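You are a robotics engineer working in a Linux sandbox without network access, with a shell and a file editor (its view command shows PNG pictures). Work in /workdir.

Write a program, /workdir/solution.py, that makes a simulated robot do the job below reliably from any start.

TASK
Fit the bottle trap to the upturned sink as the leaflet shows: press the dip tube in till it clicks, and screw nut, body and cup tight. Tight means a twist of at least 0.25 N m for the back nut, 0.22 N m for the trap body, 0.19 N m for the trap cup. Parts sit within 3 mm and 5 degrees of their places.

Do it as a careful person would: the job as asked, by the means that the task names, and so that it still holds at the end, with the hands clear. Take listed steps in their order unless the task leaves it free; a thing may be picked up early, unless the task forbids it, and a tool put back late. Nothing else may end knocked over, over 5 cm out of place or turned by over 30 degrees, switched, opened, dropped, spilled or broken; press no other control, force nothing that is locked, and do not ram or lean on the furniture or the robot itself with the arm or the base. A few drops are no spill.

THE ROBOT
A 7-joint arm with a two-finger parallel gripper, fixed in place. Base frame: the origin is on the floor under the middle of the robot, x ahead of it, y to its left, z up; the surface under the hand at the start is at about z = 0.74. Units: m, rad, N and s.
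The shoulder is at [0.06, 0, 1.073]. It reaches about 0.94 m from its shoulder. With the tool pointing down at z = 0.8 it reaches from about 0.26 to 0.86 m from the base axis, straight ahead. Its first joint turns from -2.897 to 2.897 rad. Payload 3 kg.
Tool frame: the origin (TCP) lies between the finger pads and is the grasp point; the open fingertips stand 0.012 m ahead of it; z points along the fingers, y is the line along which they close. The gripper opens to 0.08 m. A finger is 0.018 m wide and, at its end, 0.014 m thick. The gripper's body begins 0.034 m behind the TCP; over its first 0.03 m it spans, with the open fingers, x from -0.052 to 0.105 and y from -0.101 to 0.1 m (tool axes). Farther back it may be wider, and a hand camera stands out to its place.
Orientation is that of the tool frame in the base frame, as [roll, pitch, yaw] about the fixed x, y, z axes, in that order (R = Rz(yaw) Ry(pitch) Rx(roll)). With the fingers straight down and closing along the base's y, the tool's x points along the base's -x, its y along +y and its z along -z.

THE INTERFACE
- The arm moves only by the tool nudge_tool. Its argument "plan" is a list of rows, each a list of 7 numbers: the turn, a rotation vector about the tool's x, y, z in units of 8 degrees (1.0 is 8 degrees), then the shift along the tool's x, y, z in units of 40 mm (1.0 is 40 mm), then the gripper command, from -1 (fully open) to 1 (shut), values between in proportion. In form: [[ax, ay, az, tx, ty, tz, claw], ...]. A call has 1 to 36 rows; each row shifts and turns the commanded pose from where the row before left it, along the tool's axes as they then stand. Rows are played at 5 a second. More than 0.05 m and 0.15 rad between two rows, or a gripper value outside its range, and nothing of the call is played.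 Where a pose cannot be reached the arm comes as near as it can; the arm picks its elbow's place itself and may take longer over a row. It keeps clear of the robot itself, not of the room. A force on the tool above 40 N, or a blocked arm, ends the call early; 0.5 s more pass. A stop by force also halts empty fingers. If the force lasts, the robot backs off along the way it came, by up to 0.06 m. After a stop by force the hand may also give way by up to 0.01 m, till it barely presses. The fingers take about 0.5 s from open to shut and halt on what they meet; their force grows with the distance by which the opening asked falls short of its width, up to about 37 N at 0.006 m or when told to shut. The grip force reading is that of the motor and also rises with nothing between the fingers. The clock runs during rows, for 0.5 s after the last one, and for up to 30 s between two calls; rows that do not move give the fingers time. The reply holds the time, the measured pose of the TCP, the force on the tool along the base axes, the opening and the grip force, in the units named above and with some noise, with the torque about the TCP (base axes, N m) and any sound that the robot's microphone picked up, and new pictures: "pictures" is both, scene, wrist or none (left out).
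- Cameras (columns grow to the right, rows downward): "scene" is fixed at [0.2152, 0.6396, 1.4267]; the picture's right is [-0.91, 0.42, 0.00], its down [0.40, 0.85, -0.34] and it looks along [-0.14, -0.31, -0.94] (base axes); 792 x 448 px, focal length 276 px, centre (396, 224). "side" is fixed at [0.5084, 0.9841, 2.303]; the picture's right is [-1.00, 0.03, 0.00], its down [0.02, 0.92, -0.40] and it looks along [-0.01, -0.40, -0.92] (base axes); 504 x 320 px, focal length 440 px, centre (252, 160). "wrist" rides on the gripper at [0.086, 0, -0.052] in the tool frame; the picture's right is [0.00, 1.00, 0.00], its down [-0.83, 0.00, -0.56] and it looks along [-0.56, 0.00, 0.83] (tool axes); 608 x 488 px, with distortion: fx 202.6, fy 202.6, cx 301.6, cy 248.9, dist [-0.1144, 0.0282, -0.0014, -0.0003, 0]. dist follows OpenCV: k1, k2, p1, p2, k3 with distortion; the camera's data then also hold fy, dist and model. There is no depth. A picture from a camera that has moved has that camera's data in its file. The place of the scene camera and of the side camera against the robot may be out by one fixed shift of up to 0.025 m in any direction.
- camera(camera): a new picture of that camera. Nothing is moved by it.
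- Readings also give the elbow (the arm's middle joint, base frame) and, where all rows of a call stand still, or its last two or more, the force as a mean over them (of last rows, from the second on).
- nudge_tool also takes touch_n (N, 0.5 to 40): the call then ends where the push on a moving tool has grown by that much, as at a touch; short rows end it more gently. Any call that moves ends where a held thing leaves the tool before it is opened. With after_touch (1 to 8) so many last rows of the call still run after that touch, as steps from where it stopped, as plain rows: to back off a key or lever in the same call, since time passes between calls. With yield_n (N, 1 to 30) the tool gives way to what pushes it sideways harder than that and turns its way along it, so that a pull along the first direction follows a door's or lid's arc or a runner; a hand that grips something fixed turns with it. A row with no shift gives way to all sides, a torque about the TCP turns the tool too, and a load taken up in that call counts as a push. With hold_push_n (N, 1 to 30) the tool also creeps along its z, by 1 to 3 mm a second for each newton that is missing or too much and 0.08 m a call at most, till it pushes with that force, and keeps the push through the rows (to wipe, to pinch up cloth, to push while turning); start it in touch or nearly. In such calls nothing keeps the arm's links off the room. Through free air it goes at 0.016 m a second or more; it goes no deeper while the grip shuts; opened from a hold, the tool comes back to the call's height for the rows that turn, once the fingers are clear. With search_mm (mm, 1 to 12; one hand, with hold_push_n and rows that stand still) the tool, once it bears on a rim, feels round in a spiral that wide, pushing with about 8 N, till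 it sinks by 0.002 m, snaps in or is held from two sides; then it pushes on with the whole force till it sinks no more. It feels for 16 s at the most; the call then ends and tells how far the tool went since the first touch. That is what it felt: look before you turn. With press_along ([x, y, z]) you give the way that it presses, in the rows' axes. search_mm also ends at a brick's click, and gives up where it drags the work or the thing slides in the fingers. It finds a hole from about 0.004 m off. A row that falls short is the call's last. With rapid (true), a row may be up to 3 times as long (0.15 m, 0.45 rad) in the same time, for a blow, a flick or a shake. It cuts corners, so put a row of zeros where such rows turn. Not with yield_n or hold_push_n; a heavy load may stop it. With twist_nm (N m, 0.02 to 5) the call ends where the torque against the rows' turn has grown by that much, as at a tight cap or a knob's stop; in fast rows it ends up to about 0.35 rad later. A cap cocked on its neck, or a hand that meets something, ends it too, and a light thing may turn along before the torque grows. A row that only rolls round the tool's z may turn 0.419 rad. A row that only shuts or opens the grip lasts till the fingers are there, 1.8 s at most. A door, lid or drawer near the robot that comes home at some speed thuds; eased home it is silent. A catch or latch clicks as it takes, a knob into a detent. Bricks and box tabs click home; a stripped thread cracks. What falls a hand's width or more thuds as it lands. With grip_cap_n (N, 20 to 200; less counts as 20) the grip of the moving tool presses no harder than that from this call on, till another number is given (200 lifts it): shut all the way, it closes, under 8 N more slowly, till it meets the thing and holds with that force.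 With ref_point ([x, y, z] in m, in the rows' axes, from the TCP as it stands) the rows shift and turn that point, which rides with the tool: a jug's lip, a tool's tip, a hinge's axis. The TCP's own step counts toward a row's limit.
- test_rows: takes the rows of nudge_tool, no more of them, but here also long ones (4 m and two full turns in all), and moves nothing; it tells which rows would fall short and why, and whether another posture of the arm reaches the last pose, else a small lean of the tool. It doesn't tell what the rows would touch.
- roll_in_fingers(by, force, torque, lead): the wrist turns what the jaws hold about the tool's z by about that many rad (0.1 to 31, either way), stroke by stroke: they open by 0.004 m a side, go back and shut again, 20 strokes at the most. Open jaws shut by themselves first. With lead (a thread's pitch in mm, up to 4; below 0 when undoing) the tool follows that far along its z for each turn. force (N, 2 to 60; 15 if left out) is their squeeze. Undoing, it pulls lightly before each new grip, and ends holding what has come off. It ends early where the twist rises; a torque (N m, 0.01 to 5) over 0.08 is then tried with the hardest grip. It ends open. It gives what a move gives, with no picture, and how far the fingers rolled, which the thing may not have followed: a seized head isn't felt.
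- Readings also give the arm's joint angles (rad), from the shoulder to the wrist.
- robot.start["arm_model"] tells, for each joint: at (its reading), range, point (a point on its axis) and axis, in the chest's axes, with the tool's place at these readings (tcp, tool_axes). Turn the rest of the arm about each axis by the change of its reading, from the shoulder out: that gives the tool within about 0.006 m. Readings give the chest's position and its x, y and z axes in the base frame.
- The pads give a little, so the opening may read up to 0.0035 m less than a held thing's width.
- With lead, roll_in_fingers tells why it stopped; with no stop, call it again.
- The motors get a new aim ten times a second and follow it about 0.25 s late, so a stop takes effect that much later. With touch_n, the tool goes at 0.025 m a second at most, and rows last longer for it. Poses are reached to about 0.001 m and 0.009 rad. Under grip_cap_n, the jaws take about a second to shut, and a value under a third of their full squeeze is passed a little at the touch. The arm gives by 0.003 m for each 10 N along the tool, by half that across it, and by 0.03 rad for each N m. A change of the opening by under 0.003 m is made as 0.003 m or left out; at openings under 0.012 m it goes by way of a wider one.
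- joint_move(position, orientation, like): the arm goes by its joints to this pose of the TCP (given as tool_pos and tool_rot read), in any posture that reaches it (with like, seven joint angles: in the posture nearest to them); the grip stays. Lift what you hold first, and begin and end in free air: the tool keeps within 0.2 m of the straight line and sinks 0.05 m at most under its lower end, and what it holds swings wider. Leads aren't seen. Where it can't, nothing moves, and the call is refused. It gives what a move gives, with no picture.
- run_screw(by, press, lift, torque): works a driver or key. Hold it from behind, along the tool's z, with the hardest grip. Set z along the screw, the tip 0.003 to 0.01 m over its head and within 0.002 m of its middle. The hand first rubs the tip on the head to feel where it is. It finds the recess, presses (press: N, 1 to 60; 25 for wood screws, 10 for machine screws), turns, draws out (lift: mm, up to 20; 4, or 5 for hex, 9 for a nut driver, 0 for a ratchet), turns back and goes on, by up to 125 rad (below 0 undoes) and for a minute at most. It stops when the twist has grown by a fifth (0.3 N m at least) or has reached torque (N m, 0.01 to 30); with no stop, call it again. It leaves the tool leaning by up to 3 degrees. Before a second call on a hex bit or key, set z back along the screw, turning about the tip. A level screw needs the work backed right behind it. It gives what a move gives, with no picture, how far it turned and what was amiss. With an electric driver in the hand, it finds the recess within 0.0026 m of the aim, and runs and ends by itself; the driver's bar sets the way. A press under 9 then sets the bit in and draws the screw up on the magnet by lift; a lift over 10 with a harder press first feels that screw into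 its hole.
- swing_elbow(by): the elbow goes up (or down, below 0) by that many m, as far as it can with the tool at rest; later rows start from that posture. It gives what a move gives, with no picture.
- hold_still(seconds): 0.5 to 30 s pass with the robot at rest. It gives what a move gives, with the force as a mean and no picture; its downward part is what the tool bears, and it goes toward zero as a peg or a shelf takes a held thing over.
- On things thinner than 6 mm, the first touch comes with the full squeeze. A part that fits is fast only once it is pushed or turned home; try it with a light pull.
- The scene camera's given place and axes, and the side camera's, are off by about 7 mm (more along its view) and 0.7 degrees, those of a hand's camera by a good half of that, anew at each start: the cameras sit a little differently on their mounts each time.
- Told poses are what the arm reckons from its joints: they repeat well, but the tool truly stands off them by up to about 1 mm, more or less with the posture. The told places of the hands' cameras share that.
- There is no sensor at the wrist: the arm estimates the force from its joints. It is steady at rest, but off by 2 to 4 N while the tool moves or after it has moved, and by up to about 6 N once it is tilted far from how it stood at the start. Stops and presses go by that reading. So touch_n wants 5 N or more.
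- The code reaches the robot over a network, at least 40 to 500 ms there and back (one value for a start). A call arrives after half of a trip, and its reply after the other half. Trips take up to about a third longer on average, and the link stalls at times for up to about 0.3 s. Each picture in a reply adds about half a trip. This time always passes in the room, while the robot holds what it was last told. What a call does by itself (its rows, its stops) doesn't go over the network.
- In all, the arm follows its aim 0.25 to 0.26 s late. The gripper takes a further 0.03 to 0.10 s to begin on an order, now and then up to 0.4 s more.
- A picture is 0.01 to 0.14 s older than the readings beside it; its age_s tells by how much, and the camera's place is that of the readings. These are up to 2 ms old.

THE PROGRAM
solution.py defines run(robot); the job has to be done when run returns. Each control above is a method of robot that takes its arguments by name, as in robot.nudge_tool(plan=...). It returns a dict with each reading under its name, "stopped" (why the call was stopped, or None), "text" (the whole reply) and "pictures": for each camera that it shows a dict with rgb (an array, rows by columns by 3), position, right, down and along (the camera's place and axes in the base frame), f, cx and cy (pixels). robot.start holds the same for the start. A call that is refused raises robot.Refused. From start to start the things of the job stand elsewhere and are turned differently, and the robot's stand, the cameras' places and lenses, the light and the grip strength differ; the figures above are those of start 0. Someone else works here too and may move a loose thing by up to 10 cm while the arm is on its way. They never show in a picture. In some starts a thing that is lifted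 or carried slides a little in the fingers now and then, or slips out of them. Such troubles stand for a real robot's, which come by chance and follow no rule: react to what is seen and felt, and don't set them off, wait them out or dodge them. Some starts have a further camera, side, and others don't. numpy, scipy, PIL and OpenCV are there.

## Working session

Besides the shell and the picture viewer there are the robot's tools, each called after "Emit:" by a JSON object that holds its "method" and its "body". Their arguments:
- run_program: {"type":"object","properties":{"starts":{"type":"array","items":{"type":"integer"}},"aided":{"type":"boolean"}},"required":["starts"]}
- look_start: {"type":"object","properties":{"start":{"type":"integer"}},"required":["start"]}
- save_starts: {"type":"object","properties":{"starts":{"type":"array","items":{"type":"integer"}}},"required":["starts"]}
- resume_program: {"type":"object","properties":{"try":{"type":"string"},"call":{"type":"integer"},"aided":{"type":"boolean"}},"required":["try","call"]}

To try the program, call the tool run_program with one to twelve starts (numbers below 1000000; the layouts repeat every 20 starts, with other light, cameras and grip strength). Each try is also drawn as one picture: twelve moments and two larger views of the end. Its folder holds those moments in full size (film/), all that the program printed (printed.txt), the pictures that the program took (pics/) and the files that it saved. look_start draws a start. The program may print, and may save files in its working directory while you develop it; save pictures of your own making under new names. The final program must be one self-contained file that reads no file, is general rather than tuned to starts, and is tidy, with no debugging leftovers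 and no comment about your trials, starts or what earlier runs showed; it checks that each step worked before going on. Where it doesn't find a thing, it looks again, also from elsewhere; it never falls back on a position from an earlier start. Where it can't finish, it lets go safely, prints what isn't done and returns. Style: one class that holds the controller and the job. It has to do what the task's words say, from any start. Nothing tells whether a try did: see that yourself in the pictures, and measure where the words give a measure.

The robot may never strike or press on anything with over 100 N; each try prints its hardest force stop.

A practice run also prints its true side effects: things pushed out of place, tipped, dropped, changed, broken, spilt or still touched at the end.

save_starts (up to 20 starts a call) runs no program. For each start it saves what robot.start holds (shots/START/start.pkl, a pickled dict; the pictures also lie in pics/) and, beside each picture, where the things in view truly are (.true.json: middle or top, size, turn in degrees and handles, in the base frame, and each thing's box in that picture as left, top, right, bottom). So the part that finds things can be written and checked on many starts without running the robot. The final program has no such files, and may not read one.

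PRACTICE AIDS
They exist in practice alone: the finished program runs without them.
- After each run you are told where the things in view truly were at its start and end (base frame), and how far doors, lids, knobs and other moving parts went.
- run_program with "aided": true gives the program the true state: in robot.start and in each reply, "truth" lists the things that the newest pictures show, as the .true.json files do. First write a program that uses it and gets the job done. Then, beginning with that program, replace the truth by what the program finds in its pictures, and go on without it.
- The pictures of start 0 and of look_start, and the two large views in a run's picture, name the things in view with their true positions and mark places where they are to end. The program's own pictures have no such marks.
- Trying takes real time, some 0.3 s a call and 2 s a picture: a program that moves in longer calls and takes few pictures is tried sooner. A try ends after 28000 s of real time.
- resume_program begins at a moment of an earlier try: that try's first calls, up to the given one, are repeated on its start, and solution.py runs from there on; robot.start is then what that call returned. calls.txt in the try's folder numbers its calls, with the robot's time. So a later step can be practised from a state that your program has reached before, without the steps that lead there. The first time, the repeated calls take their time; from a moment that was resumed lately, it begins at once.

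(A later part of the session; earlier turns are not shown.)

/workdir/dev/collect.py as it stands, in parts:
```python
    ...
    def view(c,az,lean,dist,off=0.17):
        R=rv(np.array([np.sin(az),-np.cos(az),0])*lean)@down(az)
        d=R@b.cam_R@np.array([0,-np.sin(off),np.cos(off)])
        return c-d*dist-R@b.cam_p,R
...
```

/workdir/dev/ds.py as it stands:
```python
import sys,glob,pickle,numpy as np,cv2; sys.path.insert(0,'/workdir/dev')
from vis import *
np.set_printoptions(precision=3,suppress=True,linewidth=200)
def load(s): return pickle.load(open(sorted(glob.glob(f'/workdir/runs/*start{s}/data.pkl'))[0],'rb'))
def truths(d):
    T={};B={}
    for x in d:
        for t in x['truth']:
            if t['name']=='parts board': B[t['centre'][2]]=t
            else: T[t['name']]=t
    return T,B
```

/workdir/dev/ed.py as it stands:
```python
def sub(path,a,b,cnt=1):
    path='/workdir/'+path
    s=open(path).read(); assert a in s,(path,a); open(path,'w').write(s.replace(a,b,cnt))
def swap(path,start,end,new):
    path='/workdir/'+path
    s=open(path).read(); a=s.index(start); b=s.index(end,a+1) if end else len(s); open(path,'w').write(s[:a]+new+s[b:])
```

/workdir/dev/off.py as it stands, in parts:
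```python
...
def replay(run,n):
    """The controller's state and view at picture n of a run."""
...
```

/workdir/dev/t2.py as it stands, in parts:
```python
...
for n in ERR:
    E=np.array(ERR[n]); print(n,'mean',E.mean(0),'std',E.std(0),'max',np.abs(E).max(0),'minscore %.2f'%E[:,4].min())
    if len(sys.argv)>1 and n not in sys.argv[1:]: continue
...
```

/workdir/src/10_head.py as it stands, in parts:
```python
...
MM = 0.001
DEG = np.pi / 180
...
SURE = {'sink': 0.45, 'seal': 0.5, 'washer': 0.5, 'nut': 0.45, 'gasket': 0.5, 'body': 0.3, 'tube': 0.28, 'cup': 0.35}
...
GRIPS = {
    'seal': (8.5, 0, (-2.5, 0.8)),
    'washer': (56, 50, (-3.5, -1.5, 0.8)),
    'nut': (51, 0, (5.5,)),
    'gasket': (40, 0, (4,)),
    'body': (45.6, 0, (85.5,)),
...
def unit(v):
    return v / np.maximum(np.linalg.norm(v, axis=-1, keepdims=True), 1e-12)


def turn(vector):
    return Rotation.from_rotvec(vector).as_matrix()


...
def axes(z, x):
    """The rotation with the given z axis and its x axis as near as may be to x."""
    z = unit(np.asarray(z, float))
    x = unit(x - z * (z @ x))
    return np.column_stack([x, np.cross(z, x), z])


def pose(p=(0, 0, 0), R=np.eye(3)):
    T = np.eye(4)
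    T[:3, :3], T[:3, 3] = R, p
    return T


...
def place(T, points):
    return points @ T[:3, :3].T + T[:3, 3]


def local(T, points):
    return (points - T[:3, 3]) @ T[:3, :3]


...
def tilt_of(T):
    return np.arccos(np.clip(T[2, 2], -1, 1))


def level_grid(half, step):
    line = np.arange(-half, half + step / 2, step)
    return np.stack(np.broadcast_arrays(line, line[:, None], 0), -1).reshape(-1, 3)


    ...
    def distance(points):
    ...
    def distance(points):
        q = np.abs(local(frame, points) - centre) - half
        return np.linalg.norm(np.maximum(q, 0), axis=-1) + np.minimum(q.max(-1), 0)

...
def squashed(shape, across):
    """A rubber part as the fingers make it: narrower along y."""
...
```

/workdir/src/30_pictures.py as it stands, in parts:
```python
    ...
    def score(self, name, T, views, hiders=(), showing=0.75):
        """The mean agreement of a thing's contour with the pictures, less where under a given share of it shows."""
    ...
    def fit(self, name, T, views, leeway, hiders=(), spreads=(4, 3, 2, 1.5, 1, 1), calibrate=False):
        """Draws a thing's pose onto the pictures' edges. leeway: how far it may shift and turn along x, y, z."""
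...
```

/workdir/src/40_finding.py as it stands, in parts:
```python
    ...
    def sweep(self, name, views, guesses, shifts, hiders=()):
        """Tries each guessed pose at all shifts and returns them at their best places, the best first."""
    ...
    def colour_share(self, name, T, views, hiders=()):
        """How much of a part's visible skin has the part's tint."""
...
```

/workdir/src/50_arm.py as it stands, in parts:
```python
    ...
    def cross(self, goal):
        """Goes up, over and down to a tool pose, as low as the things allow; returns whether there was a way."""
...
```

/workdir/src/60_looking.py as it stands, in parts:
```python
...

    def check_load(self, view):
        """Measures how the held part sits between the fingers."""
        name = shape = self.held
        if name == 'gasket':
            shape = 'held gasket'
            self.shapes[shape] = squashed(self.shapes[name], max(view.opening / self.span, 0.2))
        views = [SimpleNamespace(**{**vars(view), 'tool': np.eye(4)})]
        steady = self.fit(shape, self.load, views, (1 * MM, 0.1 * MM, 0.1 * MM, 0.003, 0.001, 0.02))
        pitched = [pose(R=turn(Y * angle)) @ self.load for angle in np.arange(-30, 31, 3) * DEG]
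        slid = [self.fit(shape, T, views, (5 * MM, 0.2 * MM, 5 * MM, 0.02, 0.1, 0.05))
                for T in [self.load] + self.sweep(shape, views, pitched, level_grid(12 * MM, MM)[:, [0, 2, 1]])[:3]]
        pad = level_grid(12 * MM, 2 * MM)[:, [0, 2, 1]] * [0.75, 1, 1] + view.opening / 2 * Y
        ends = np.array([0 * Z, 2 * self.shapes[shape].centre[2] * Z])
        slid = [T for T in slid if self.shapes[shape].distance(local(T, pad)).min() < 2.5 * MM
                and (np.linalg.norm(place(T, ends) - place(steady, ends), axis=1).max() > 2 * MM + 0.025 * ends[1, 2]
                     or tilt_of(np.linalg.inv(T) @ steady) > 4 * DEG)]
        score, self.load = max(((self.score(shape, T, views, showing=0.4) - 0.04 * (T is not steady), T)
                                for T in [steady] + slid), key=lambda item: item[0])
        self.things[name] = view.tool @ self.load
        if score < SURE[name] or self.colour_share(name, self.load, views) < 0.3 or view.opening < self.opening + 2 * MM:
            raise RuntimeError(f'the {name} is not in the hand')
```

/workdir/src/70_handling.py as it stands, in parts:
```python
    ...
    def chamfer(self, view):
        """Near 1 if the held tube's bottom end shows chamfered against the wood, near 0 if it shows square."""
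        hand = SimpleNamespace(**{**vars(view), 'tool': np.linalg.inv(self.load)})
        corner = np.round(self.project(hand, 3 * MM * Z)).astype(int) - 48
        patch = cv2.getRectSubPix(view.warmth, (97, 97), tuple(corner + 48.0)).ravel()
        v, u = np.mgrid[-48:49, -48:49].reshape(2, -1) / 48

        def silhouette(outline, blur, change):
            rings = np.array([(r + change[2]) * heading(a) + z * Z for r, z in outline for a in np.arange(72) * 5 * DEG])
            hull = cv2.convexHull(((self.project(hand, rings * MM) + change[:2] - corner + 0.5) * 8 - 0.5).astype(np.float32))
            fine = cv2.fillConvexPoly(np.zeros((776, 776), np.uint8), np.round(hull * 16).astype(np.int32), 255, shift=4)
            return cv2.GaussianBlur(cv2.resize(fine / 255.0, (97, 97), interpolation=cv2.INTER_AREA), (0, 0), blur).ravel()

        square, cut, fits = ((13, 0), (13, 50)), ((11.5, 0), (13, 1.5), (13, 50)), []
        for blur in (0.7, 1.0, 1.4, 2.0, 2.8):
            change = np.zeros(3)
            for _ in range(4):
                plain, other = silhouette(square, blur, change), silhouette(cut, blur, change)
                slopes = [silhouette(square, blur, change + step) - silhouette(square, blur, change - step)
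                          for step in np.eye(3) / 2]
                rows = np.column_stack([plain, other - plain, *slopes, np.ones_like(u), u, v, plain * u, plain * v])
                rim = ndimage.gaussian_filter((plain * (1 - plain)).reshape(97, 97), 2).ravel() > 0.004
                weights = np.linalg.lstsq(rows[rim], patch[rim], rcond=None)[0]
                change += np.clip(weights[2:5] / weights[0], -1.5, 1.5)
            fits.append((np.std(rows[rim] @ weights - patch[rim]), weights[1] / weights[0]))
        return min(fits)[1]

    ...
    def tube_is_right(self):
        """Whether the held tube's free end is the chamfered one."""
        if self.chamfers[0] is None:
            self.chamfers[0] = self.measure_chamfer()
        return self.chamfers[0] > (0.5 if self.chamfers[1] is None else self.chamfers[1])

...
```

```bash
cd /workdir; cat dev/off.py dev/t20.py dev/t21.py dev/ed.py; ls runs | tail -8; head -c 1500 runs/037_start13/calls.txt; grep -n '' runs/037_start13/calls.txt | sed -n '280,292p'; df -h /workdir | tail -1
```

```text
import sys,glob,pickle,time; sys.path.insert(0,'/workdir/dev')
from ds import load,truths,grid
exec(''.join(open(f).read() for f in sorted(glob.glob('/workdir/src/[1-8]*.py'))))
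np.set_printoptions(precision=2,suppress=True,linewidth=200)
NAMES={'sink':'upturned steel sink','seal':'rubber seal','washer':'plastic washer','nut':'back nut','gasket':'stepped gasket','body':'trap body','tube':'dip tube','cup':'trap cup','leaflet':'leaflet'}
_sh=build_shapes(); build_shapes=lambda:_sh
def camera_pose(p): return pose(p['position'],axes(p['along'],np.array(p['right'])))
def setup(s):
    d=load(s); st=pickle.load(open(f'/workdir/shots/{s%20}/start.pkl','rb'))
    f=TrapFitter(SimpleNamespace(start=st))
    Ms=[np.linalg.inv(pose(x['p'],x['R']))@camera_pose(x['pic']) for x in d]
    f.told_mount=pose(np.median([m[:3,3] for m in Ms],0),turn(np.median([turn_of(m[:3,:3]) for m in Ms],0))); f.mount=f.told_mount.copy()
    V={}
    for x in d:
        v=f.develop(x['pic']); v.tool=pose(x['p'],x['R']); v.rgb=x['pic']['rgb']; v.truth={t['name']:t for t in x['truth']}; V.setdefault(x['tag'],[]).append(v)
    return f,V,d
def overlay(f,v,name,T,half=60,scale=3,hiders=(),gamma=0.75,draw=True):
    c=f.project(v,place(T,f.shapes[name].centre)); c=np.round(c)
    im=cv2.getRectSubPix(v.rgb[:,:,::-1].copy(),(2*half+1,2*half+1),(float(c[0]),float(c[1])))
    im=(255*(cv2.resize(im,None,fx=scale,fy=scale,interpolation=cv2.INTER_CUBIC)/255.)**gamma).astype('uint8')
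    p,t,o,_=f.contour(v,name,T,hiders)
    for q,oo in zip((f.project(v,p)-c+half+0.5)*scale-0.5,o):
        if draw: cv2.circle(im,(int(q[0]*16),int(q[1]*16)),14,(0,255,0) if oo else (0,255,255),-1,cv2.LINE_AA,4)
    return im[::-1,::-1].copy()
def replay(run,n):
    """The controller's state and view at picture n of a run."""
    d=glob.glob(f'/workdir/runs/{run:03d}_*')[0] if isinstance(run,int) else '/workdir/runs/'+run
    m=pickle.load(open(f'{d}/m{n:03d}.pkl','rb')); s=int(d.split('start')[-1])
    f=TrapFitter(SimpleNamespace(start=pickle.load(open(f'/workdir/shots/{s%20}/start.pkl','rb'))))
    vars(f).update(m['state']); f.reading=m['reading']; f.opening=0 if f.held else f.reading['opening']; f.span=GRIPS[f.held][0]*MM if f.held else None
    rgb=cv2.imread(f'{d}/v{n:03d}.jpg')[::-1,::-1,::-1].copy()
    ps=sorted(glob.glob(f'{d}/pics/*_wrist.png'),key=lambda p:int(p.split('/')[-1].split('_')[0])); first=int(sorted(glob.glob(f'{d}/m???.pkl'))[0][-7:-4])
    for p in ps[n-first:n-first+2]:
        exact=cv2.imread(p)[:,:,::-1].copy()
        if np.abs(exact.astype(int)-rgb).mean()<3.5: rgb=exact; break
    else: print('jpeg only',n)
    v=f.develop({**m['pic'],'rgb':rgb}); v.rgb=rgb; v.n=n; v.call=m['call']
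    v.truth={t['name']:t for t in m['reading'].get('truth',[])}
    return f,v
def full(f,v,items,scale=2,gamma=0.75):
    im=(255*(cv2.resize(v.rgb[:,:,::-1].copy(),None,fx=scale,fy=scale,interpolation=cv2.INTER_CUBIC)/255.)**gamma).astype('uint8')
    for name,T,col in items:
        p,t,o,_=f.contour(v,name,T,f.others(name,'leaflet',*BOARDS))
        for q in (f.project(v,p)+0.5)*scale-0.5: cv2.circle(im,(int(q[0]*16),int(q[1]*16)),14,col,-1,cv2.LINE_AA,4)
    return im[::-1,::-1].copy()
def crop(f,v,point,items,half=70,scale=5,gamma=0.75):
    c=np.round(f.project(v,point))
    im=cv2.getRectSubPix(v.rgb[:,:,::-1].copy(),(2*half+1,2*half+1),(float(c[0]),float(c[1])))
    im=(255*(cv2.resize(im,None,fx=scale,fy=scale,interpolation=cv2.INTER_CUBIC)/255.)**gamma).astype('uint8')
    for name,T,col in items:
        p,t,o,_=f.contour(v,name,T,f.others(name,'leaflet',*BOARDS))
        for q in (f.project(v,p)-c+half+0.5)*scale-0.5: cv2.circle(im,(int(q[0]*16),int(q[1]*16)),20,col,-1,cv2.LINE_AA,4)
    return im[::-1,::-1].copy()
exec(open('/workdir/dev/off.py').read())
import os
def snug(f,name,T,v):
    p,t,o,c=f.contour(v,name,T)
    if len(p)<10: return 0
    _,off,w=f.edge_offsets(v,p,t,1.5)
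    return (w*np.exp(-0.5*(off/0.9)**2)).sum()/max(len(p),0.4*c)
for run in sorted(glob.glob('/workdir/runs/038_*')):
    run=os.path.basename(run); base=None
    for m in sorted(glob.glob(f'/workdir/runs/{run}/m???.pkl')):
        st=pickle.load(open(m,'rb'))['state']
        if not st['held']: base=None; continue
        n=int(m[-7:-4]); f,v=replay(run,n)
        if base is None: base=f.load
        hv=SimpleNamespace(**{**vars(v),'tool':np.eye(4)}); name=shape=f.held
        steady=f.fit(shape,base,[hv],(1*MM,0.1*MM,0.1*MM,0.003,0.001,0.02))
        pitched = [pose(R=turn(Y * angle)) @ base for angle in np.arange(-30, 31, 3) * DEG]
        slid = [f.fit(shape, T, [hv], (5 * MM, 0.2 * MM, 5 * MM, 0.02, 0.1, 0.05)) for T in [base] + f.sweep(shape, [hv], pitched, level_grid(12 * MM, MM)[:, [0, 2, 1]])[:3]]
        tt=v.truth.get('dip tube',{}).get('tilt',0)
        def d(T):
            a=tilt_of(v.tool@T)/DEG
            return '%.2f %.2f dp%5.1f e%5.1f |'%(f.score(shape,T,[hv],showing=0.4),snug(f,shape,T,hv),(np.arctan2(T[0,2],T[2,2])-np.arctan2(base[0,2],base[2,2]))/DEG,min(a-tt,180-a-tt,key=abs))
        print(run[4:],n,*[d(T) for T in [steady]+slid])
exec(open('/workdir/dev/off.py').read())
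import os
def chamfer(self, view, cut, image, tiltprior=None):
    hand = SimpleNamespace(**{**vars(view), 'tool': np.linalg.inv(self.load)})
    corner = np.round(self.project(hand, 3 * MM * Z)).astype(int) - 48
    patch = cv2.getRectSubPix(image, (97, 97), tuple(corner + 48.0)).ravel()
    v, u = np.mgrid[-48:49, -48:49].reshape(2, -1) / 48
    hinge=np.cross(Z,unit(local(self.load,self.mount[:3,3])*[1,1,0]))
    def silhouette(outline, blur, change):
        rings = np.array([(r + change[2]) * heading(a) + z * Z for r, z in outline for a in np.arange(72) * 5 * DEG])
        rings = rings@turn(hinge*change[3]*2*DEG).T
        hull = cv2.convexHull(((self.project(hand, rings * MM) + change[:2] - corner + 0.5) * 8 - 0.5).astype(np.float32))
        fine = cv2.fillConvexPoly(np.zeros((776, 776), np.uint8), np.round(hull * 16).astype(np.int32), 255, shift=4)
        return cv2.GaussianBlur(cv2.resize(fine / 255.0, (97, 97), interpolation=cv2.INTER_AREA), (0, 0), blur).ravel()
    square, fits = ((13, 0), (13, 50)), []
    k=4 if tiltprior else 3
    near=np.linalg.norm(np.stack([u,v],-1)*48+48+corner-self.project(hand,0*Z),axis=1)<tiltprior if tiltprior else True
    for blur in (0.7, 1.0, 1.4, 2.0, 2.8):
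        change = np.zeros(4)
        for _ in range(4):
            plain, other = silhouette(square, blur, change), silhouette(cut, blur, change)
            slopes = [silhouette(square, blur, change + step) - silhouette(square, blur, change - step) for step in np.eye(4)[:k] / 2]
            rows = np.column_stack([plain, other - plain, *slopes, np.ones_like(u), u, v, plain * u, plain * v])
            rim = (ndimage.gaussian_filter((plain * (1 - plain)).reshape(97, 97), 2).ravel() > 0.004)&near
            weights = np.linalg.lstsq(rows[rim], patch[rim], rcond=None)[0]
            change[:k] += np.clip(weights[2:2+k] / weights[0], -1.5, 1.5)
        fits.append((np.std(rows[rim] @ weights - patch[rim])/abs(weights[0]), weights[1] / weights[0], blur,change[3]*2))
    return min(fits)
out=[]
for run in sorted(glob.glob('/workdir/runs/038_*'))+['/workdir/runs/037_start13']:
    run=os.path.basename(run); base=None; k=0
    for m in sorted(glob.glob(f'/workdir/runs/{run}/m???.pkl'))[:40]:
        st=pickle.load(open(m,'rb'))['state']
        if st['held']!='tube': base=None; continue
        n=int(m[-7:-4]); f,v=replay(run,n)
        if base is None: base=f.load; k=0
        k+=1
        if k not in (2,3) or run.startswith('037') and k==3: continue
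        hv=SimpleNamespace(**{**vars(v),'tool':np.eye(4)})
        f.load=f.fit('tube',base,[hv],(1*MM,0.1*MM,0.1*MM,0.003,0.001,0.02))
        right=(v.truth['dip tube']['tilt']<90)
        image=v.warmth if k==2 else v.rgb.astype(np.float32).sum(-1)
        res=[chamfer(f,v,((13-dr,0),(13,dz),(13,50)),image,tp) for dr,dz,tp in ((1.5,1.5,None),(1,2,None),(1,2,45),(0.8,2.5,None))]
        out.append((k,right,run[4:],n,' | '.join('%5.2f r%.3f b%.1f t%4.1f'%(r[1],r[0],r[2],r[3]) for r in res)))
for o in sorted(out): print(*o)
def sub(path,a,b,cnt=1):
    path='/workdir/'+path
    s=open(path).read(); assert a in s,(path,a); open(path,'w').write(s.replace(a,b,cnt))
def swap(path,start,end,new):
    path='/workdir/'+path
    s=open(path).read(); a=s.index(start); b=s.index(end,a+1) if end else len(s); open(path,'w').write(s[:a]+new+s[b:])
038_start1
038_start2
038_start3
038_start4
038_start5
038_start7
038_start8
038_start9
1 2.5 s joint_move
2 3.2 s nudge_tool
3 5.2 s joint_move
4 6.0 s nudge_tool
5 9.4 s joint_move
6 10.9 s nudge_tool
7 12.9 s joint_move
8 13.6 s nudge_tool
9 19.5 s joint_move
10 20.2 s nudge_tool
11 22.2 s joint_move
12 22.9 s nudge_tool
13 25.3 s joint_move
14 26.0 s nudge_tool
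15 30.5 s joint_move
16 31.2 s nudge_tool
17 34.3 s joint_move
18 35.0 s nudge_tool
19 36.8 s joint_move
20 37.5 s nudge_tool
21 40.2 s joint_move
22 40.9 s nudge_tool
23 43.7 s joint_move
24 44.5 s nudge_tool
25 49.6 s joint_move
26 50.4 s nudge_tool
27 53.2 s joint_move
28 54.0 s nudge_tool
29 57.3 s joint_move
30 58.1 s nudge_tool
31 61.2 s joint_move
32 61.9 s nudge_tool
33 64.0 s nudge_tool
34 65.5 s joint_move
35 66.3 s nudge_tool
36 69.1 s nudge_tool
37 70.7 s nudge_tool
38 71.6 s nudge_tool
39 73.4 s nudge_tool
40 74.1 s nudge_tool
41 76.0 s nudge_tool
42 78.7 s joint_move
43 79.5 s nudge_tool
44 80.9 s nudge_tool
45 81.7 s nudge_tool
46 82.7 s nudge_tool
47 84.6 s nudge_tool
48 85.3 s nudge_tool
49 86.3 s nudge_tool
50 87.8 s nudge_tool
51 89.7 s joint_move
52 90.4 s nudge_tool
53 93.8 s joint_move
54 94.6 s nudge_tool
55 97.7 s joint_move
56 98.4 s nudge_tool
57 101.5 s joint_move
58 102.2 s nudge_tool
59 104.5 s nudge_tool
60 105.7 s joint_move
61 106.5 s nudge_tool
62 109.3 s nudge_tool
63 110.7 s nudge_tool
64 112.1 s nudge_tool
65 113.9 s nudge_tool
66 114.6 s nudge_tool
67 116.3 s nudge_tool
68 118.4 s joint_move
69 119.1 s nudge_tool
70 120.6 s nudge_tool
71 121.3 s nudge_tool
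72 122.8280:280 556.4 s nudge_tool
281:281 558.4 s nudge_tool
282:282 559.3 s nudge_tool
283:283 561.1 s nudge_tool
284:284 562.9 s joint_move
285:285 563.6 s nudge_tool
286:286 566.9 s joint_move
287:287 567.6 s nudge_tool
288:288 572.1 s joint_move
289:289 572.9 s nudge_tool
290:290 575.9 s joint_move
291:291 576.6 s nudge_tool
292:292 578.3 s nudge_tool
/dev/vda        252G  4.0G   78G   5% /
```

```bash
cd /workdir; cat > dev/p1.py <<'EOF'
exec(open('/workdir/dev/ed.py').read())
sub('src/70_handling.py',"((11.5, 0), (13, 1.5), (13, 50))","((12, 0), (13, 2), (13, 50))")
sub('src/70_handling.py',"(0.5 if self.chamfers[1] is None","(0.7 if self.chamfers[1] is None")
swap('src/60_looking.py',"    def check_load(self, view):",None,'''    def apparent_shift(self, shape, T, other):
        """How far apart two poses of a shape in the tool frame look to the camera, its own spin aside."""
        skin = self.shapes[shape].skin[::7]
        points = place(T, skin)
        change = place(pose(other[:3, 3], axes(other[:3, 2], T[:3, 0])), skin) - points
        return np.linalg.norm(np.cross(change, unit(points - self.mount[:3, 3])), axis=1).max()

    def check_load(self, view):
        """Measures how the held part sits between the fingers."""
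        name = shape = self.held
        if view.opening < self.opening + 2 * MM:
            self.things[name] = view.tool @ self.load
            raise RuntimeError(f'the {name} has left the hand')
        if name == 'gasket':
            shape = 'held gasket'
            self.shapes[shape] = squashed(self.shapes[name], max(view.opening / self.span, 0.2))
        views = [SimpleNamespace(**{**vars(view), 'tool': np.eye(4)})]
        steady = self.fit(shape, self.load, views, (1 * MM, 0.1 * MM, 0.1 * MM, 0.003, 0.001, 0.02))
        pitched = [pose(R=turn(Y * angle)) @ self.load for angle in np.arange(-60, 61, 4) * DEG]
        slid = [self.fit(shape, T, views, (5 * MM, 0.2 * MM, 5 * MM, 0.02, 0.1, 0.05))
                for T in [self.load] + self.sweep(shape, views, pitched, level_grid(12 * MM, MM)[:, [0, 2, 1]])[:3]]
        pad = level_grid(12 * MM, 2 * MM)[:, [0, 2, 1]] * [0.75, 1, 1] + view.opening / 2 * Y
        slid = [(self.score(shape, T, views, showing=0.4) - 0.04, T) for T in slid
                if self.shapes[shape].distance(local(T, pad)).min() < 2.5 * MM
                and self.apparent_shift(shape, steady, T) > 2 * MM]
        score, self.load = max([(self.score(shape, steady, views, showing=0.4), steady)]
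                               + [item for item in slid if item[0] > 0.5], key=lambda item: item[0])
        self.things[name] = view.tool @ self.load
        if score < 0.7 * SURE[name] or self.colour_share(name, self.load, views) < 0.3:
            raise RuntimeError(f'the {name} is not seen in the hand')
''')
EOF
python dev/p1.py
cat > dev/t22.py <<'EOF'
exec(open('/workdir/dev/off.py').read())
import os
for run in sys.argv[1:]:
    base=None; 
    for m in sorted(glob.glob(f'/workdir/runs/{run}/m???.pkl')):
        st=pickle.load(open(m,'rb'))['state']
        if not st['held']: base=None; continue
        n=int(m[-7:-4]); f,v=replay(run,n)
        if base is not None and st['held']==held: f.load=base
        held=st['held']; before=f.load; f.opening=GRIPS[held][1]*MM
        if held=='gasket': f.span=0.04
        try: f.check_load(v); r='ok'
        except RuntimeError as e: r=str(e)
        hv=SimpleNamespace(**{**vars(v),'tool':np.eye(4)}); sh='held gasket' if held=='gasket' else held
        print(run,n,held,r,'score %.2f'%(f.score(sh,f.load,[hv],showing=0.4) if sh in f.shapes else 0),'col %.2f'%f.colour_share(held,f.load,[hv]),'d',(f.load-before)[:3,3]*1000,'dtilt %.1f'%(tilt_of(np.linalg.inv(before)@f.load)/DEG))
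        base=f.load
EOF
python dev/t22.py 038_start1 038_start2 038_start3 038_start5 038_start8 037_start13 034_start13
```

```text
038_start1 18 tube ok score 0.60 col 0.96 d [-0.71 -0.32  4.76] dtilt 3.0
038_start1 19 tube ok score 0.81 col 0.96 d [-0.03  0.77 -0.01] dtilt 0.8
038_start1 20 tube ok score 0.94 col 0.61 d [-0.01 -0.39  0.01] dtilt 0.4
038_start1 21 tube ok score 0.63 col 0.94 d [ 0.07 -0.07  0.  ] dtilt 0.1
038_start1 25 tube ok score 0.64 col 0.96 d [-0.79 -0.68 -0.  ] dtilt 0.7
038_start1 26 tube ok score 0.79 col 0.89 d [-0.15 -0.28  0.01] dtilt 0.3
038_start1 27 tube ok score 0.79 col 0.82 d [-0.11  0.45  0.  ] dtilt 0.5
038_start2 18 tube ok score 0.66 col 0.97 d [-0.26  0.03  3.47] dtilt 1.6
038_start2 26 tube ok score 0.68 col 0.89 d [-0.82 -0.67  0.  ] dtilt 0.8
038_start2 27 tube ok score 0.72 col 0.91 d [-0.07 -0.37  0.01] dtilt 0.4
038_start2 28 tube ok score 0.78 col 0.90 d [-0.14  0.49  0.  ] dtilt 0.6
038_start3 22 tube ok score 0.51 col 0.99 d [ 0.23  0.64 -0.  ] dtilt 0.7
038_start3 23 tube ok score 0.71 col 0.99 d [-0.13  0.07 -0.01] dtilt 0.1
038_start3 24 tube ok score 0.86 col 0.86 d [-0.15  0.05  0.01] dtilt 0.0
038_start3 25 tube ok score 0.45 col 0.99 d [ 0.14 -0.12  0.01] dtilt 0.1
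038_start3 29 tube ok score 0.62 col 0.97 d [-1.22  0.04  4.26] dtilt 3.5
038_start3 30 tube ok score 0.76 col 0.97 d [ 0.04  0.09 -0.01] dtilt 0.1
038_start3 31 tube ok score 0.90 col 0.86 d [-0.09  0.22  0.01] dtilt 0.3
038_start5 18 tube ok score 0.62 col 0.93 d [-0.41  0.03  0.01] dtilt 0.0
038_start5 19 tube ok score 0.73 col 0.97 d [-0.09  0.07  0.01] dtilt 0.1
038_start5 20 tube ok score 0.88 col 0.82 d [-0.01  0.25  0.02] dtilt 0.3
038_start5 21 tube ok score 0.61 col 0.96 d [ 0.01 -0.05  0.  ] dtilt 0.1
038_start5 25 tube ok score 0.49 col 0.94 d [-0.69  0.13  0.01] dtilt 0.1
038_start5 26 tube ok score 0.65 col 0.93 d [-0.04  0.    0.  ] dtilt 0.0
038_start5 27 tube ok score 0.77 col 0.90 d [-0.07  0.31  0.01] dtilt 0.4
038_start8 18 tube ok score 0.35 col 0.99 d [ 0.15 -1.15  0.  ] dtilt 1.3
038_start8 19 tube ok score 0.70 col 0.93 d [-0.13 -0.2   0.01] dtilt 0.2
038_start8 20 tube ok score 0.65 col 0.74 d [-0.05  0.17  0.  ] dtilt 0.2
038_start8 21 tube ok score 0.40 col 0.96 d [0.08 0.15 0.01] dtilt 0.2
038_start8 25 tube ok score 0.37 col 0.97 d [-0.25 -0.23 -0.01] dtilt 0.2
038_start8 26 tube ok score 0.83 col 0.88 d [-0.06 -0.41 -0.01] dtilt 0.4
038_start8 27 tube ok score 0.86 col 0.82 d [-0.04 -0.02  0.  ] dtilt 0.1
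037_start13 42 gasket ok score 0.76 col 0.56 d [ 0.05 -0.02  0.01] dtilt 0.0
037_start13 43 gasket ok score 0.70 col 0.66 d [ 0.07 -0.01  0.01] dtilt 0.0
037_start13 44 gasket ok score 0.76 col 0.62 d [0.05 0.01 0.  ] dtilt 0.0
037_start13 53 body ok score 0.36 col 0.92 d [-0.47  0.2   0.02] dtilt 0.2
037_start13 54 body ok score 0.30 col 0.79 d [-0.21 -0.58 -0.01] dtilt 0.7
037_start13 58 body ok score 0.61 col 0.64 d [-0.05 -0.06  0.02] dtilt 0.1
037_start13 59 body ok score 0.55 col 0.72 d [ 0.03  0.04 -0.  ] dtilt 0.0
037_start13 60 body ok score 0.52 col 0.74 d [ 0.02  0.07 -0.01] dtilt 0.0
037_start13 66 tube ok score 0.68 col 0.99 d [-2.63  1.1   3.83] dtilt 2.4
037_start13 67 tube ok score 0.79 col 0.96 d [-0.01  0.1  -0.  ] dtilt 0.1
037_start13 68 tube ok score 0.65 col 0.99 d [ 0.   -0.17  0.  ] dtilt 0.2
037_start13 72 tube ok score 0.52 col 0.94 d [-1.9 -0.2  0. ] dtilt 0.2
037_start13 73 tube ok score 0.73 col 0.94 d [-0.45 -0.16  0.01] dtilt 0.2
037_start13 74 tube ok score 0.58 col 0.98 d [ 0.76 -0.12  1.25] dtilt 4.9
037_start13 78 tube ok score 0.58 col 0.95 d [-1.48  0.09  0.01] dtilt 0.1
037_start13 79 tube ok score 0.75 col 0.90 d [-0.09 -0.01  0.01] dtilt 0.0
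037_start13 80 tube ok score 0.65 col 0.92 d [ 0.06 -0.27  0.01] dtilt 0.3
037_start13 81 tube ok score 0.73 col 0.86 d [-0.08 -0.01  0.  ] dtilt 0.0
037_start13 82 tube ok score 0.73 col 0.89 d [0.05 0.03 0.01] dtilt 0.0
037_start13 83 tube ok score 0.63 col 0.92 d [ 0.03 -0.02  0.  ] dtilt 0.0
037_start13 84 tube ok score 0.74 col 0.86 d [-0.05 -0.02  0.  ] dtilt 0.0
037_start13 85 tube ok score 0.73 col 0.88 d [0.07 0.   0.01] dtilt 0.0
037_start13 86 tube ok score 0.63 col 0.92 d [ 0.08 -0.05  0.  ] dtilt 0.0
037_start13 87 tube ok score 0.75 col 0.86 d [-0.06  0.02  0.  ] dtilt 0.0
037_start13 88 tube ok score 0.73 col 0.89 d [-0.    0.03  0.01] dtilt 0.0
037_start13 89 tube ok score 0.61 col 0.92 d [ 0.08 -0.09  0.  ] dtilt 0.1
037_start13 90 tube ok score 0.75 col 0.86 d [-0.08  0.04  0.  ] dtilt 0.1
037_start13 91 tube ok score 0.72 col 0.90 d [ 0.06 -0.02  0.01] dtilt 0.0
037_start13 92 tube ok score 0.59 col 0.92 d [ 0.08 -0.02  0.  ] dtilt 0.0
037_start13 93 tube ok score 0.73 col 0.86 d [-0.07  0.02  0.  ] dtilt 0.0
037_start13 94 tube ok score 0.74 col 0.88 d [0.01 0.02 0.01] dtilt 0.0
037_start13 95 tube ok score 0.63 col 0.93 d [ 0.08 -0.07  0.  ] dtilt 0.1
037_start13 96 tube ok score 0.73 col 0.86 d [-0.01  0.09  0.01] dtilt 0.1
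037_start13 97 tube ok score 0.56 col 0.92 d [0.06 0.2  0.  ] dtilt 0.3
037_start13 101 tube ok score 0.65 col 0.91 d [-1.77  0.48  0.01] dtilt 0.5
037_start13 102 tube ok score 0.92 col 0.94 d [-0.56 -0.11  3.8 ] dtilt 2.1
037_start13 103 tube ok score 0.81 col 0.94 d [ 0.06 -0.24  0.  ] dtilt 0.3
037_start13 104 tube ok score 0.86 col 0.93 d [-0.05  0.08 -0.  ] dtilt 0.1
037_start13 105 tube ok score 0.92 col 0.94 d [ 0.02  0.11 -0.  ] dtilt 0.1
037_start13 106 tube ok score 0.77 col 0.94 d [ 0.07 -0.17 -0.  ] dtilt 0.2
037_start13 107 tube ok score 0.84 col 0.92 d [-0.   -0.1  -0.01] dtilt 0.1
037_start13 108 tube ok score 0.90 col 0.94 d [-0.01  0.22  0.  ] dtilt 0.3
037_start13 109 tube ok score 0.78 col 0.94 d [ 0.   -0.19 -0.  ] dtilt 0.2
037_start13 110 tube ok score 0.86 col 0.93 d [ 0.01 -0.06 -0.01] dtilt 0.1
037_start13 111 tube ok score 0.90 col 0.93 d [ 0.03  0.2  -0.  ] dtilt 0.2
037_start13 112 tube ok score 0.79 col 0.94 d [ 0.06 -0.22 -0.  ] dtilt 0.2
037_start13 113 tube ok score 0.83 col 0.93 d [-0.04 -0.02 -0.  ] dtilt 0.0
037_start13 114 tube ok score 0.91 col 0.94 d [0.02 0.19 0.  ] dtilt 0.2
037_start13 115 tube ok score 0.76 col 0.95 d [ 0.04 -0.21  0.  ] dtilt 0.2
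037_start13 116 tube ok score 0.84 col 0.93 d [-0.02 -0.01  0.  ] dtilt 0.0
037_start13 117 tube ok score 0.91 col 0.94 d [ 0.04  0.17 -0.  ] dtilt 0.2
037_start13 118 tube ok score 0.80 col 0.93 d [ 0.02 -0.22 -0.  ] dtilt 0.2
037_start13 119 tube ok score 0.83 col 0.92 d [-0.02  0.04  0.  ] dtilt 0.0
037_start13 120 tube ok score 0.75 col 0.96 d [ 0.06  0.04 -0.01] dtilt 0.0
037_start13 124 tube ok score 0.54 col 0.92 d [-2.13 -0.22 -0.  ] dtilt 0.2
037_start13 125 tube ok score 0.68 col 0.92 d [-0.09  0.15  0.  ] dtilt 0.2
037_start13 126 tube ok score 0.55 col 0.92 d [-0.18 -0.52  0.  ] dtilt 0.6
037_start13 127 tube ok score 0.69 col 0.89 d [0.02 0.03 0.  ] dtilt 0.1
037_start13 128 tube ok score 0.88 col 0.93 d [-0.31  0.18  3.53] dtilt 1.7
037_start13 129 tube ok score 0.81 col 0.93 d [-0.1  -0.19 -0.  ] dtilt 0.2
037_start13 130 tube ok score 0.83 col 0.92 d [ 0.   -0.05 -0.  ] dtilt 0.0
037_start13 131 tube ok score 0.89 col 0.93 d [ 0.11  0.33 -0.  ] dtilt 0.4
037_start13 132 tube ok score 0.80 col 0.93 d [-0.07 -0.25  0.  ] dtilt 0.3
037_start13 133 tube ok score 0.81 col 0.92 d [-0.01 -0.07 -0.  ] dtilt 0.1
037_start13 134 tube ok score 0.87 col 0.92 d [ 0.13  0.37 -0.01] dtilt 0.4
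037_start13 135 tube ok score 0.80 col 0.93 d [-0.08 -0.25  0.  ] dtilt 0.3
037_start13 136 tube ok score 0.82 col 0.93 d [-0.04 -0.02 -0.  ] dtilt 0.0
037_start13 137 tube ok score 0.88 col 0.93 d [ 0.17  0.3  -0.01] dtilt 0.3
037_start13 138 tube ok score 0.81 col 0.92 d [-0.08 -0.19  0.  ] dtilt 0.2
037_start13 139 tube ok score 0.83 col 0.93 d [ 0.02 -0.   -0.  ] dtilt 0.0
037_start13 140 tube ok score 0.89 col 0.93 d [ 0.09  0.25 -0.01] dtilt 0.3
037_start13 141 tube ok score 0.80 col 0.95 d [-0.07 -0.21  0.01] dtilt 0.2
037_start13 142 tube ok score 0.82 col 0.92 d [-0.04 -0.06  0.01] dtilt 0.1
037_start13 143 tube ok score 0.74 col 0.95 d [ 0.16  0.09 -0.01] dtilt 0.1
037_start13 147 tube ok score 0.79 col 0.96 d [-1.92  1.08  3.59] dtilt 1.5
037_start13 148 tube ok score 0.89 col 0.94 d [ 0.01 -0.09  0.02] dtilt 0.1
037_start13 149 tube ok score 0.79 col 0.96 d [ 0.07 -0.16  0.02] dtilt 0.2
037_start13 150 tube ok score 0.88 col 0.94 d [-0.06  0.01  0.01] dtilt 0.0
037_start13 151 tube ok score 0.89 col 0.94 d [ 0.04 -0.05  0.01] dtilt 0.1
037_start13 152 tube ok score 0.78 col 0.97 d [ 0.04 -0.02  0.01] dtilt 0.0
037_start13 153 tube ok score 0.88 col 0.94 d [-0.06 -0.05  0.01] dtilt 0.0
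037_start13 154 tube ok score 0.91 col 0.94 d [ 0.05 -0.05  0.01] dtilt 0.1
037_start13 155 tube ok score 0.77 col 0.96 d [ 0.08 -0.03  0.  ] dtilt 0.0
037_start13 156 tube ok score 0.87 col 0.94 d [-0.06 -0.05  0.01] dtilt 0.0
037_start13 157 tube ok score 0.89 col 0.94 d [ 0.05 -0.01  0.01] dtilt 0.0
037_start13 158 tube ok score 0.80 col 0.97 d [ 0.03 -0.01  0.01] dtilt 0.0
037_start13 159 tube ok score 0.88 col 0.93 d [-0.02  0.01  0.01] dtilt 0.0
037_start13 160 tube ok score 0.90 col 0.94 d [ 0.04 -0.04  0.  ] dtilt 0.1
037_start13 161 tube ok score 0.80 col 0.96 d [ 0.03 -0.05  0.  ] dtilt 0.0
037_start13 162 tube ok score 0.88 col 0.94 d [-0.03 -0.05  0.  ] dtilt 0.1
037_start13 163 tube ok score 0.90 col 0.94 d [0.03 0.01 0.  ] dtilt 0.0
037_start13 164 tube ok score 0.82 col 0.97 d [ 0.04 -0.06  0.  ] dtilt 0.0
037_start13 165 tube ok score 0.88 col 0.93 d [-0.01 -0.05  0.  ] dtilt 0.0
037_start13 166 tube ok score 0.77 col 0.96 d [ 0.09  0.02 -0.01] dtilt 0.0
037_start13 170 tube ok score 0.57 col 0.91 d [-1.99 -0.02  0.01] dtilt 0.0
037_start13 171 tube ok score 0.92 col 0.93 d [-0.47  0.65  3.42] dtilt 1.5
037_start13 172 tube ok score 0.84 col 0.94 d [ 0.   -0.16  0.  ] dtilt 0.2
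037_start13 173 tube ok score 0.84 col 0.93 d [-0.05 -0.02  0.  ] dtilt 0.0
037_start13 174 tube ok score 0.91 col 0.93 d [ 0.1   0.12 -0.  ] dtilt 0.1
037_start13 175 tube ok score 0.82 col 0.94 d [-0.03 -0.18  0.  ] dtilt 0.2
037_start13 176 tube ok score 0.86 col 0.93 d [-0.01  0.03 -0.  ] dtilt 0.0
037_start13 177 tube ok score 0.93 col 0.91 d [0.06 0.1  0.  ] dtilt 0.1
037_start13 178 tube ok score 0.83 col 0.94 d [-0.02 -0.18  0.01] dtilt 0.2
037_start13 179 tube ok score 0.84 col 0.93 d [ 0.04  0.03 -0.  ] dtilt 0.0
037_start13 180 tube ok score 0.92 col 0.93 d [0.06 0.12 0.  ] dtilt 0.1
037_start13 181 tube ok score 0.83 col 0.94 d [-0.06 -0.23  0.01] dtilt 0.3
037_start13 182 tube ok score 0.85 col 0.93 d [ 0.    0.03 -0.  ] dtilt 0.0
037_start13 183 tube ok score 0.92 col 0.93 d [0.08 0.14 0.01] dtilt 0.2
037_start13 184 tube ok score 0.84 col 0.97 d [ 0.04 -0.2   0.  ] dtilt 0.2
037_start13 185 tube ok score 0.85 col 0.93 d [-0.06 -0.07  0.  ] dtilt 0.1
037_start13 186 tube ok score 0.92 col 0.93 d [0.06 0.23 0.01] dtilt 0.3
037_start13 187 tube ok score 0.83 col 0.94 d [ 0.02 -0.2   0.  ] dtilt 0.2
037_start13 188 tube ok score 0.85 col 0.93 d [-0.06 -0.08 -0.  ] dtilt 0.1
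037_start13 189 tube ok score 0.78 col 0.96 d [ 0.12  0.06 -0.01] dtilt 0.1
037_start13 193 tube ok score 0.65 col 0.91 d [-1.81  0.26  0.  ] dtilt 0.3
037_start13 194 tube ok score 0.67 col 0.94 d [-0.09 -0.05  0.  ] dtilt 0.1
037_start13 195 tube ok score 0.65 col 0.93 d [ 0.02 -0.49  0.01] dtilt 0.6
037_start13 196 tube ok score 0.74 col 0.91 d [-0.13  0.06  0.  ] dtilt 0.1
037_start13 197 tube ok score 0.68 col 0.94 d [0.09 0.02 0.01] dtilt 0.0
037_start13 198 tube ok score 0.66 col 0.93 d [ 0.09 -0.09  0.  ] dtilt 0.1
037_start13 199 tube ok score 0.73 col 0.91 d [-0.09  0.1   0.01] dtilt 0.1
037_start13 200 tube ok score 0.68 col 0.96 d [0.06 0.02 0.01] dtilt 0.0
037_start13 201 tube ok score 0.64 col 0.94 d [ 0.09 -0.08  0.01] dtilt 0.1
037_start13 202 tube ok score 0.73 col 0.90 d [-0.03  0.04  0.01] dtilt 0.1
037_start13 203 tube ok score 0.68 col 0.96 d [-0.    0.22  0.01] dtilt 0.2
037_start13 204 tube ok score 0.65 col 0.93 d [ 0.04 -0.28  0.01] dtilt 0.3
037_start13 205 tube ok score 0.73 col 0.90 d [-0.01  0.06  0.  ] dtilt 0.1
037_start13 206 tube ok score 0.70 col 0.96 d [ 0.03 -0.27  0.01] dtilt 0.3
037_start13 207 tube ok score 0.64 col 0.94 d [0.01 0.17 0.  ] dtilt 0.2
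037_start13 208 tube ok score 0.72 col 0.90 d [0.02 0.08 0.01] dtilt 0.1
037_start13 209 tube ok score 0.66 col 0.96 d [-0.01  0.05  0.01] dtilt 0.0
037_start13 210 tube ok score 0.62 col 0.93 d [ 0.09 -0.09  0.01] dtilt 0.1
037_start13 211 tube ok score 0.75 col 0.90 d [-0.03  0.03  0.  ] dtilt 0.0
037_start13 212 tube ok score 0.73 col 0.96 d [-0.34  0.1   3.49] dtilt 2.1
037_start13 216 tube ok score 0.55 col 0.91 d [-2.02 -0.14  0.01] dtilt 0.2
037_start13 217 tube ok score 0.90 col 0.96 d [-0.5   0.47  3.5 ] dtilt 1.6
037_start13 218 tube ok score 0.83 col 0.96 d [ 0.01 -0.03  0.  ] dtilt 0.0
037_start13 219 tube ok score 0.84 col 0.93 d [-0.05 -0.01  0.  ] dtilt 0.0
037_start13 220 tube ok score 0.89 col 0.96 d [ 0.09 -0.03  0.  ] dtilt 0.1
037_start13 221 tube ok score 0.81 col 0.96 d [ 0.03 -0.03  0.  ] dtilt 0.0
037_start13 222 tube ok score 0.83 col 0.93 d [-0.02 -0.09 -0.  ] dtilt 0.1
037_start13 223 tube ok score 0.89 col 0.96 d [ 0.06  0.08 -0.  ] dtilt 0.1
037_start13 224 tube ok score 0.82 col 0.94 d [ 0.05 -0.05  0.  ] dtilt 0.0
037_start13 225 tube ok score 0.83 col 0.91 d [-0.04 -0.1  -0.  ] dtilt 0.1
037_start13 226 tube ok score 0.89 col 0.96 d [ 0.03  0.03 -0.  ] dtilt 0.0
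037_start13 227 tube ok score 0.81 col 0.96 d [ 0.03 -0.03  0.  ] dtilt 0.0
037_start13 228 tube ok score 0.82 col 0.93 d [-0.03 -0.1  -0.  ] dtilt 0.1
037_start13 229 tube ok score 0.89 col 0.96 d [ 0.06  0.06 -0.  ] dtilt 0.1
037_start13 230 tube ok score 0.80 col 0.96 d [ 0.   -0.02  0.  ] dtilt 0.0
037_start13 231 tube ok score 0.82 col 0.93 d [-0.02 -0.1   0.  ] dtilt 0.1
037_start13 232 tube ok score 0.89 col 0.96 d [ 0.07  0.07 -0.  ] dtilt 0.1
037_start13 233 tube ok score 0.79 col 0.96 d [-0.01 -0.05  0.01] dtilt 0.0
037_start13 234 tube ok score 0.83 col 0.93 d [-0.01 -0.01  0.  ] dtilt 0.0
037_start13 235 tube ok score 0.78 col 0.96 d [ 0.06  0.08 -0.01] dtilt 0.1
037_start13 239 tube ok score 0.57 col 0.90 d [-2.25  0.07  0.01] dtilt 0.1
037_start13 240 tube ok score 0.91 col 0.93 d [-0.51  0.57  3.34] dtilt 1.6
037_start13 241 tube ok score 0.81 col 0.94 d [-0.12 -0.29  0.01] dtilt 0.3
037_start13 242 tube ok score 0.84 col 0.93 d [0.05 0.   0.  ] dtilt 0.0
037_start13 243 tube ok score 0.92 col 0.93 d [ 0.13  0.21 -0.  ] dtilt 0.3
037_start13 244 tube ok score 0.81 col 0.94 d [-0.11 -0.22  0.01] dtilt 0.2
037_start13 245 tube ok score 0.85 col 0.93 d [-0.02 -0.01  0.01] dtilt 0.0
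037_start13 246 tube ok score 0.92 col 0.93 d [0.18 0.17 0.  ] dtilt 0.2
037_start13 247 tube ok score 0.82 col 0.94 d [-0.11 -0.18  0.01] dtilt 0.2
037_start13 248 tube ok score 0.83 col 0.93 d [-0.   -0.01  0.  ] dtilt 0.0
037_start13 249 tube ok score 0.93 col 0.91 d [0.12 0.17 0.  ] dtilt 0.2
037_start13 250 tube ok score 0.81 col 0.94 d [-0.03 -0.14 -0.  ] dtilt 0.2
037_start13 251 tube ok score 0.81 col 0.93 d [-0.06 -0.06  0.01] dtilt 0.1
037_start13 252 tube ok score 0.93 col 0.91 d [0.13 0.16 0.  ] dtilt 0.2
037_start13 253 tube ok score 0.84 col 0.94 d [-0.06 -0.18  0.  ] dtilt 0.2
037_start13 254 tube ok score 0.83 col 0.93 d [-0.06 -0.07  0.01] dtilt 0.1
037_start13 255 tube ok score 0.92 col 0.94 d [0.14 0.22 0.  ] dtilt 0.3
037_start13 256 tube ok score 0.81 col 0.96 d [-0.03 -0.14 -0.  ] dtilt 0.2
037_start13 257 tube ok score 0.84 col 0.94 d [ 0.   -0.07 -0.  ] dtilt 0.1
037_start13 258 tube ok score 0.76 col 0.93 d [ 0.11 -0.02 -0.01] dtilt 0.0
037_start13 262 tube ok score 0.79 col 0.96 d [-2.25  0.67  3.35] dtilt 1.4
037_start13 263 tube ok score 0.90 col 0.93 d [-0.01  0.08  0.01] dtilt 0.1
037_start13 264 tube ok score 0.82 col 0.96 d [ 0.02 -0.15  0.01] dtilt 0.2
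037_start13 265 tube ok score 0.84 col 0.94 d [-0.07 -0.11  0.01] dtilt 0.1
037_start13 266 tube ok score 0.92 col 0.94 d [0.06 0.15 0.01] dtilt 0.2
037_start13 267 tube ok score 0.79 col 0.94 d [ 0.02 -0.1   0.  ] dtilt 0.1
037_start13 268 tube ok score 0.84 col 0.93 d [-0.01 -0.12  0.01] dtilt 0.1
037_start13 269 tube ok score 0.92 col 0.94 d [0.03 0.17 0.01] dtilt 0.2
037_start13 270 tube ok score 0.84 col 0.94 d [-0.02 -0.18  0.01] dtilt 0.2
037_start13 271 tube ok score 0.86 col 0.93 d [-0.01 -0.01  0.  ] dtilt 0.0
037_start13 272 tube ok score 0.92 col 0.93 d [0.06 0.14 0.01] dtilt 0.2
037_start13 273 tube ok score 0.81 col 0.94 d [ 0.02 -0.15  0.  ] dtilt 0.2
037_start13 274 tube ok score 0.84 col 0.93 d [-0.02 -0.    0.  ] dtilt 0.0
037_start13 275 tube ok score 0.92 col 0.93 d [0.03 0.12 0.01] dtilt 0.1
037_start13 276 tube ok score 0.80 col 0.96 d [ 0.01 -0.18  0.01] dtilt 0.2
037_start13 277 tube ok score 0.85 col 0.94 d [-0.01  0.    0.  ] dtilt 0.0
037_start13 278 tube ok score 0.92 col 0.93 d [0.04 0.14 0.01] dtilt 0.2
037_start13 279 tube ok score 0.84 col 0.94 d [ 0.01 -0.17  0.  ] dtilt 0.2
037_start13 280 tube ok score 0.85 col 0.94 d [-0.01 -0.07  0.  ] dtilt 0.1
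037_start13 281 tube ok score 0.77 col 0.96 d [ 0.09 -0.02 -0.01] dtilt 0.0
034_start13 18 seal ok score 0.91 col 0.95 d [0.46 0.03 0.02] dtilt 0.0
034_start13 19 seal ok score 0.88 col 0.87 d [0.05 0.04 0.02] dtilt 0.0
034_start13 20 seal ok score 0.89 col 0.90 d [-0.07  0.02  0.01] dtilt 0.0
034_start13 26 washer ok score 0.83 col 1.00 d [-0.29 -0.02 -0.02] dtilt 0.0
034_start13 27 washer ok score 0.84 col 1.00 d [ 0.26 -0.   -0.02] dtilt 0.0
034_start13 28 washer ok score 0.84 col 1.00 d [-0.1  -0.02 -0.02] dtilt 0.0
034_start13 34 nut ok score 0.66 col 0.83 d [ 0.07 -0.02  0.02] dtilt 0.0
034_start13 35 nut ok score 0.62 col 0.90 d [ 0.07 -0.01  0.02] dtilt 0.0
034_start13 36 nut ok score 0.65 col 0.91 d [-0.22 -0.    0.01] dtilt 0.0
034_start13 42 gasket the gasket is not seen in the hand score 0.12 col 0.00 d [-0.7  -0.   -0.01] dtilt 0.0
034_start13 43 gasket the gasket is not seen in the hand score -0.05 col 0.12 d [-0.52  0.   -0.01] dtilt 0.0
034_start13 48 gasket ok score 0.80 col 0.83 d [-0.26 -0.06  0.01] dtilt 0.0
034_start13 49 gasket ok score 0.70 col 0.85 d [ 0.   -0.06  0.01] dtilt 0.0
034_start13 50 gasket ok score 0.78 col 0.84 d [-0.05 -0.05  0.01] dtilt 0.0
034_start13 56 gasket the gasket is not seen in the hand score 0.06 col 0.24 d [-0.4  0.  -0. ] dtilt 0.0
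034_start13 57 gasket the gasket is not seen in the hand score 0.13 col 0.00 d [-1.15  0.   -0.02] dtilt 0.0
034_start13 61 gasket ok score 0.70 col 0.72 d [16.68 -0.11  6.93] dtilt 9.2
034_start13 62 gasket the gasket is not seen in the hand score 0.05 col 0.04 d [0.48 0.   0.  ] dtilt 0.0
034_start13 66 gasket ok score 0.64 col 0.74 d [15.62 -0.09  6.07] dtilt 7.8
034_start13 67 gasket the gasket is not seen in the hand score 0.01 col 0.04 d [-1.07 -0.   -0.01] dtilt 0.0
034_start13 71 gasket ok score 0.64 col 0.71 d [18.61 -0.16  6.13] dtilt 5.3
034_start13 72 gasket the gasket is not seen in the hand score 0.05 col 0.08 d [0.23 0.   0.  ] dtilt 0.0
034_start13 76 gasket the gasket is not seen in the hand score -0.01 col 0.00 d [-0.02 -0.    0.  ] dtilt 0.0
```

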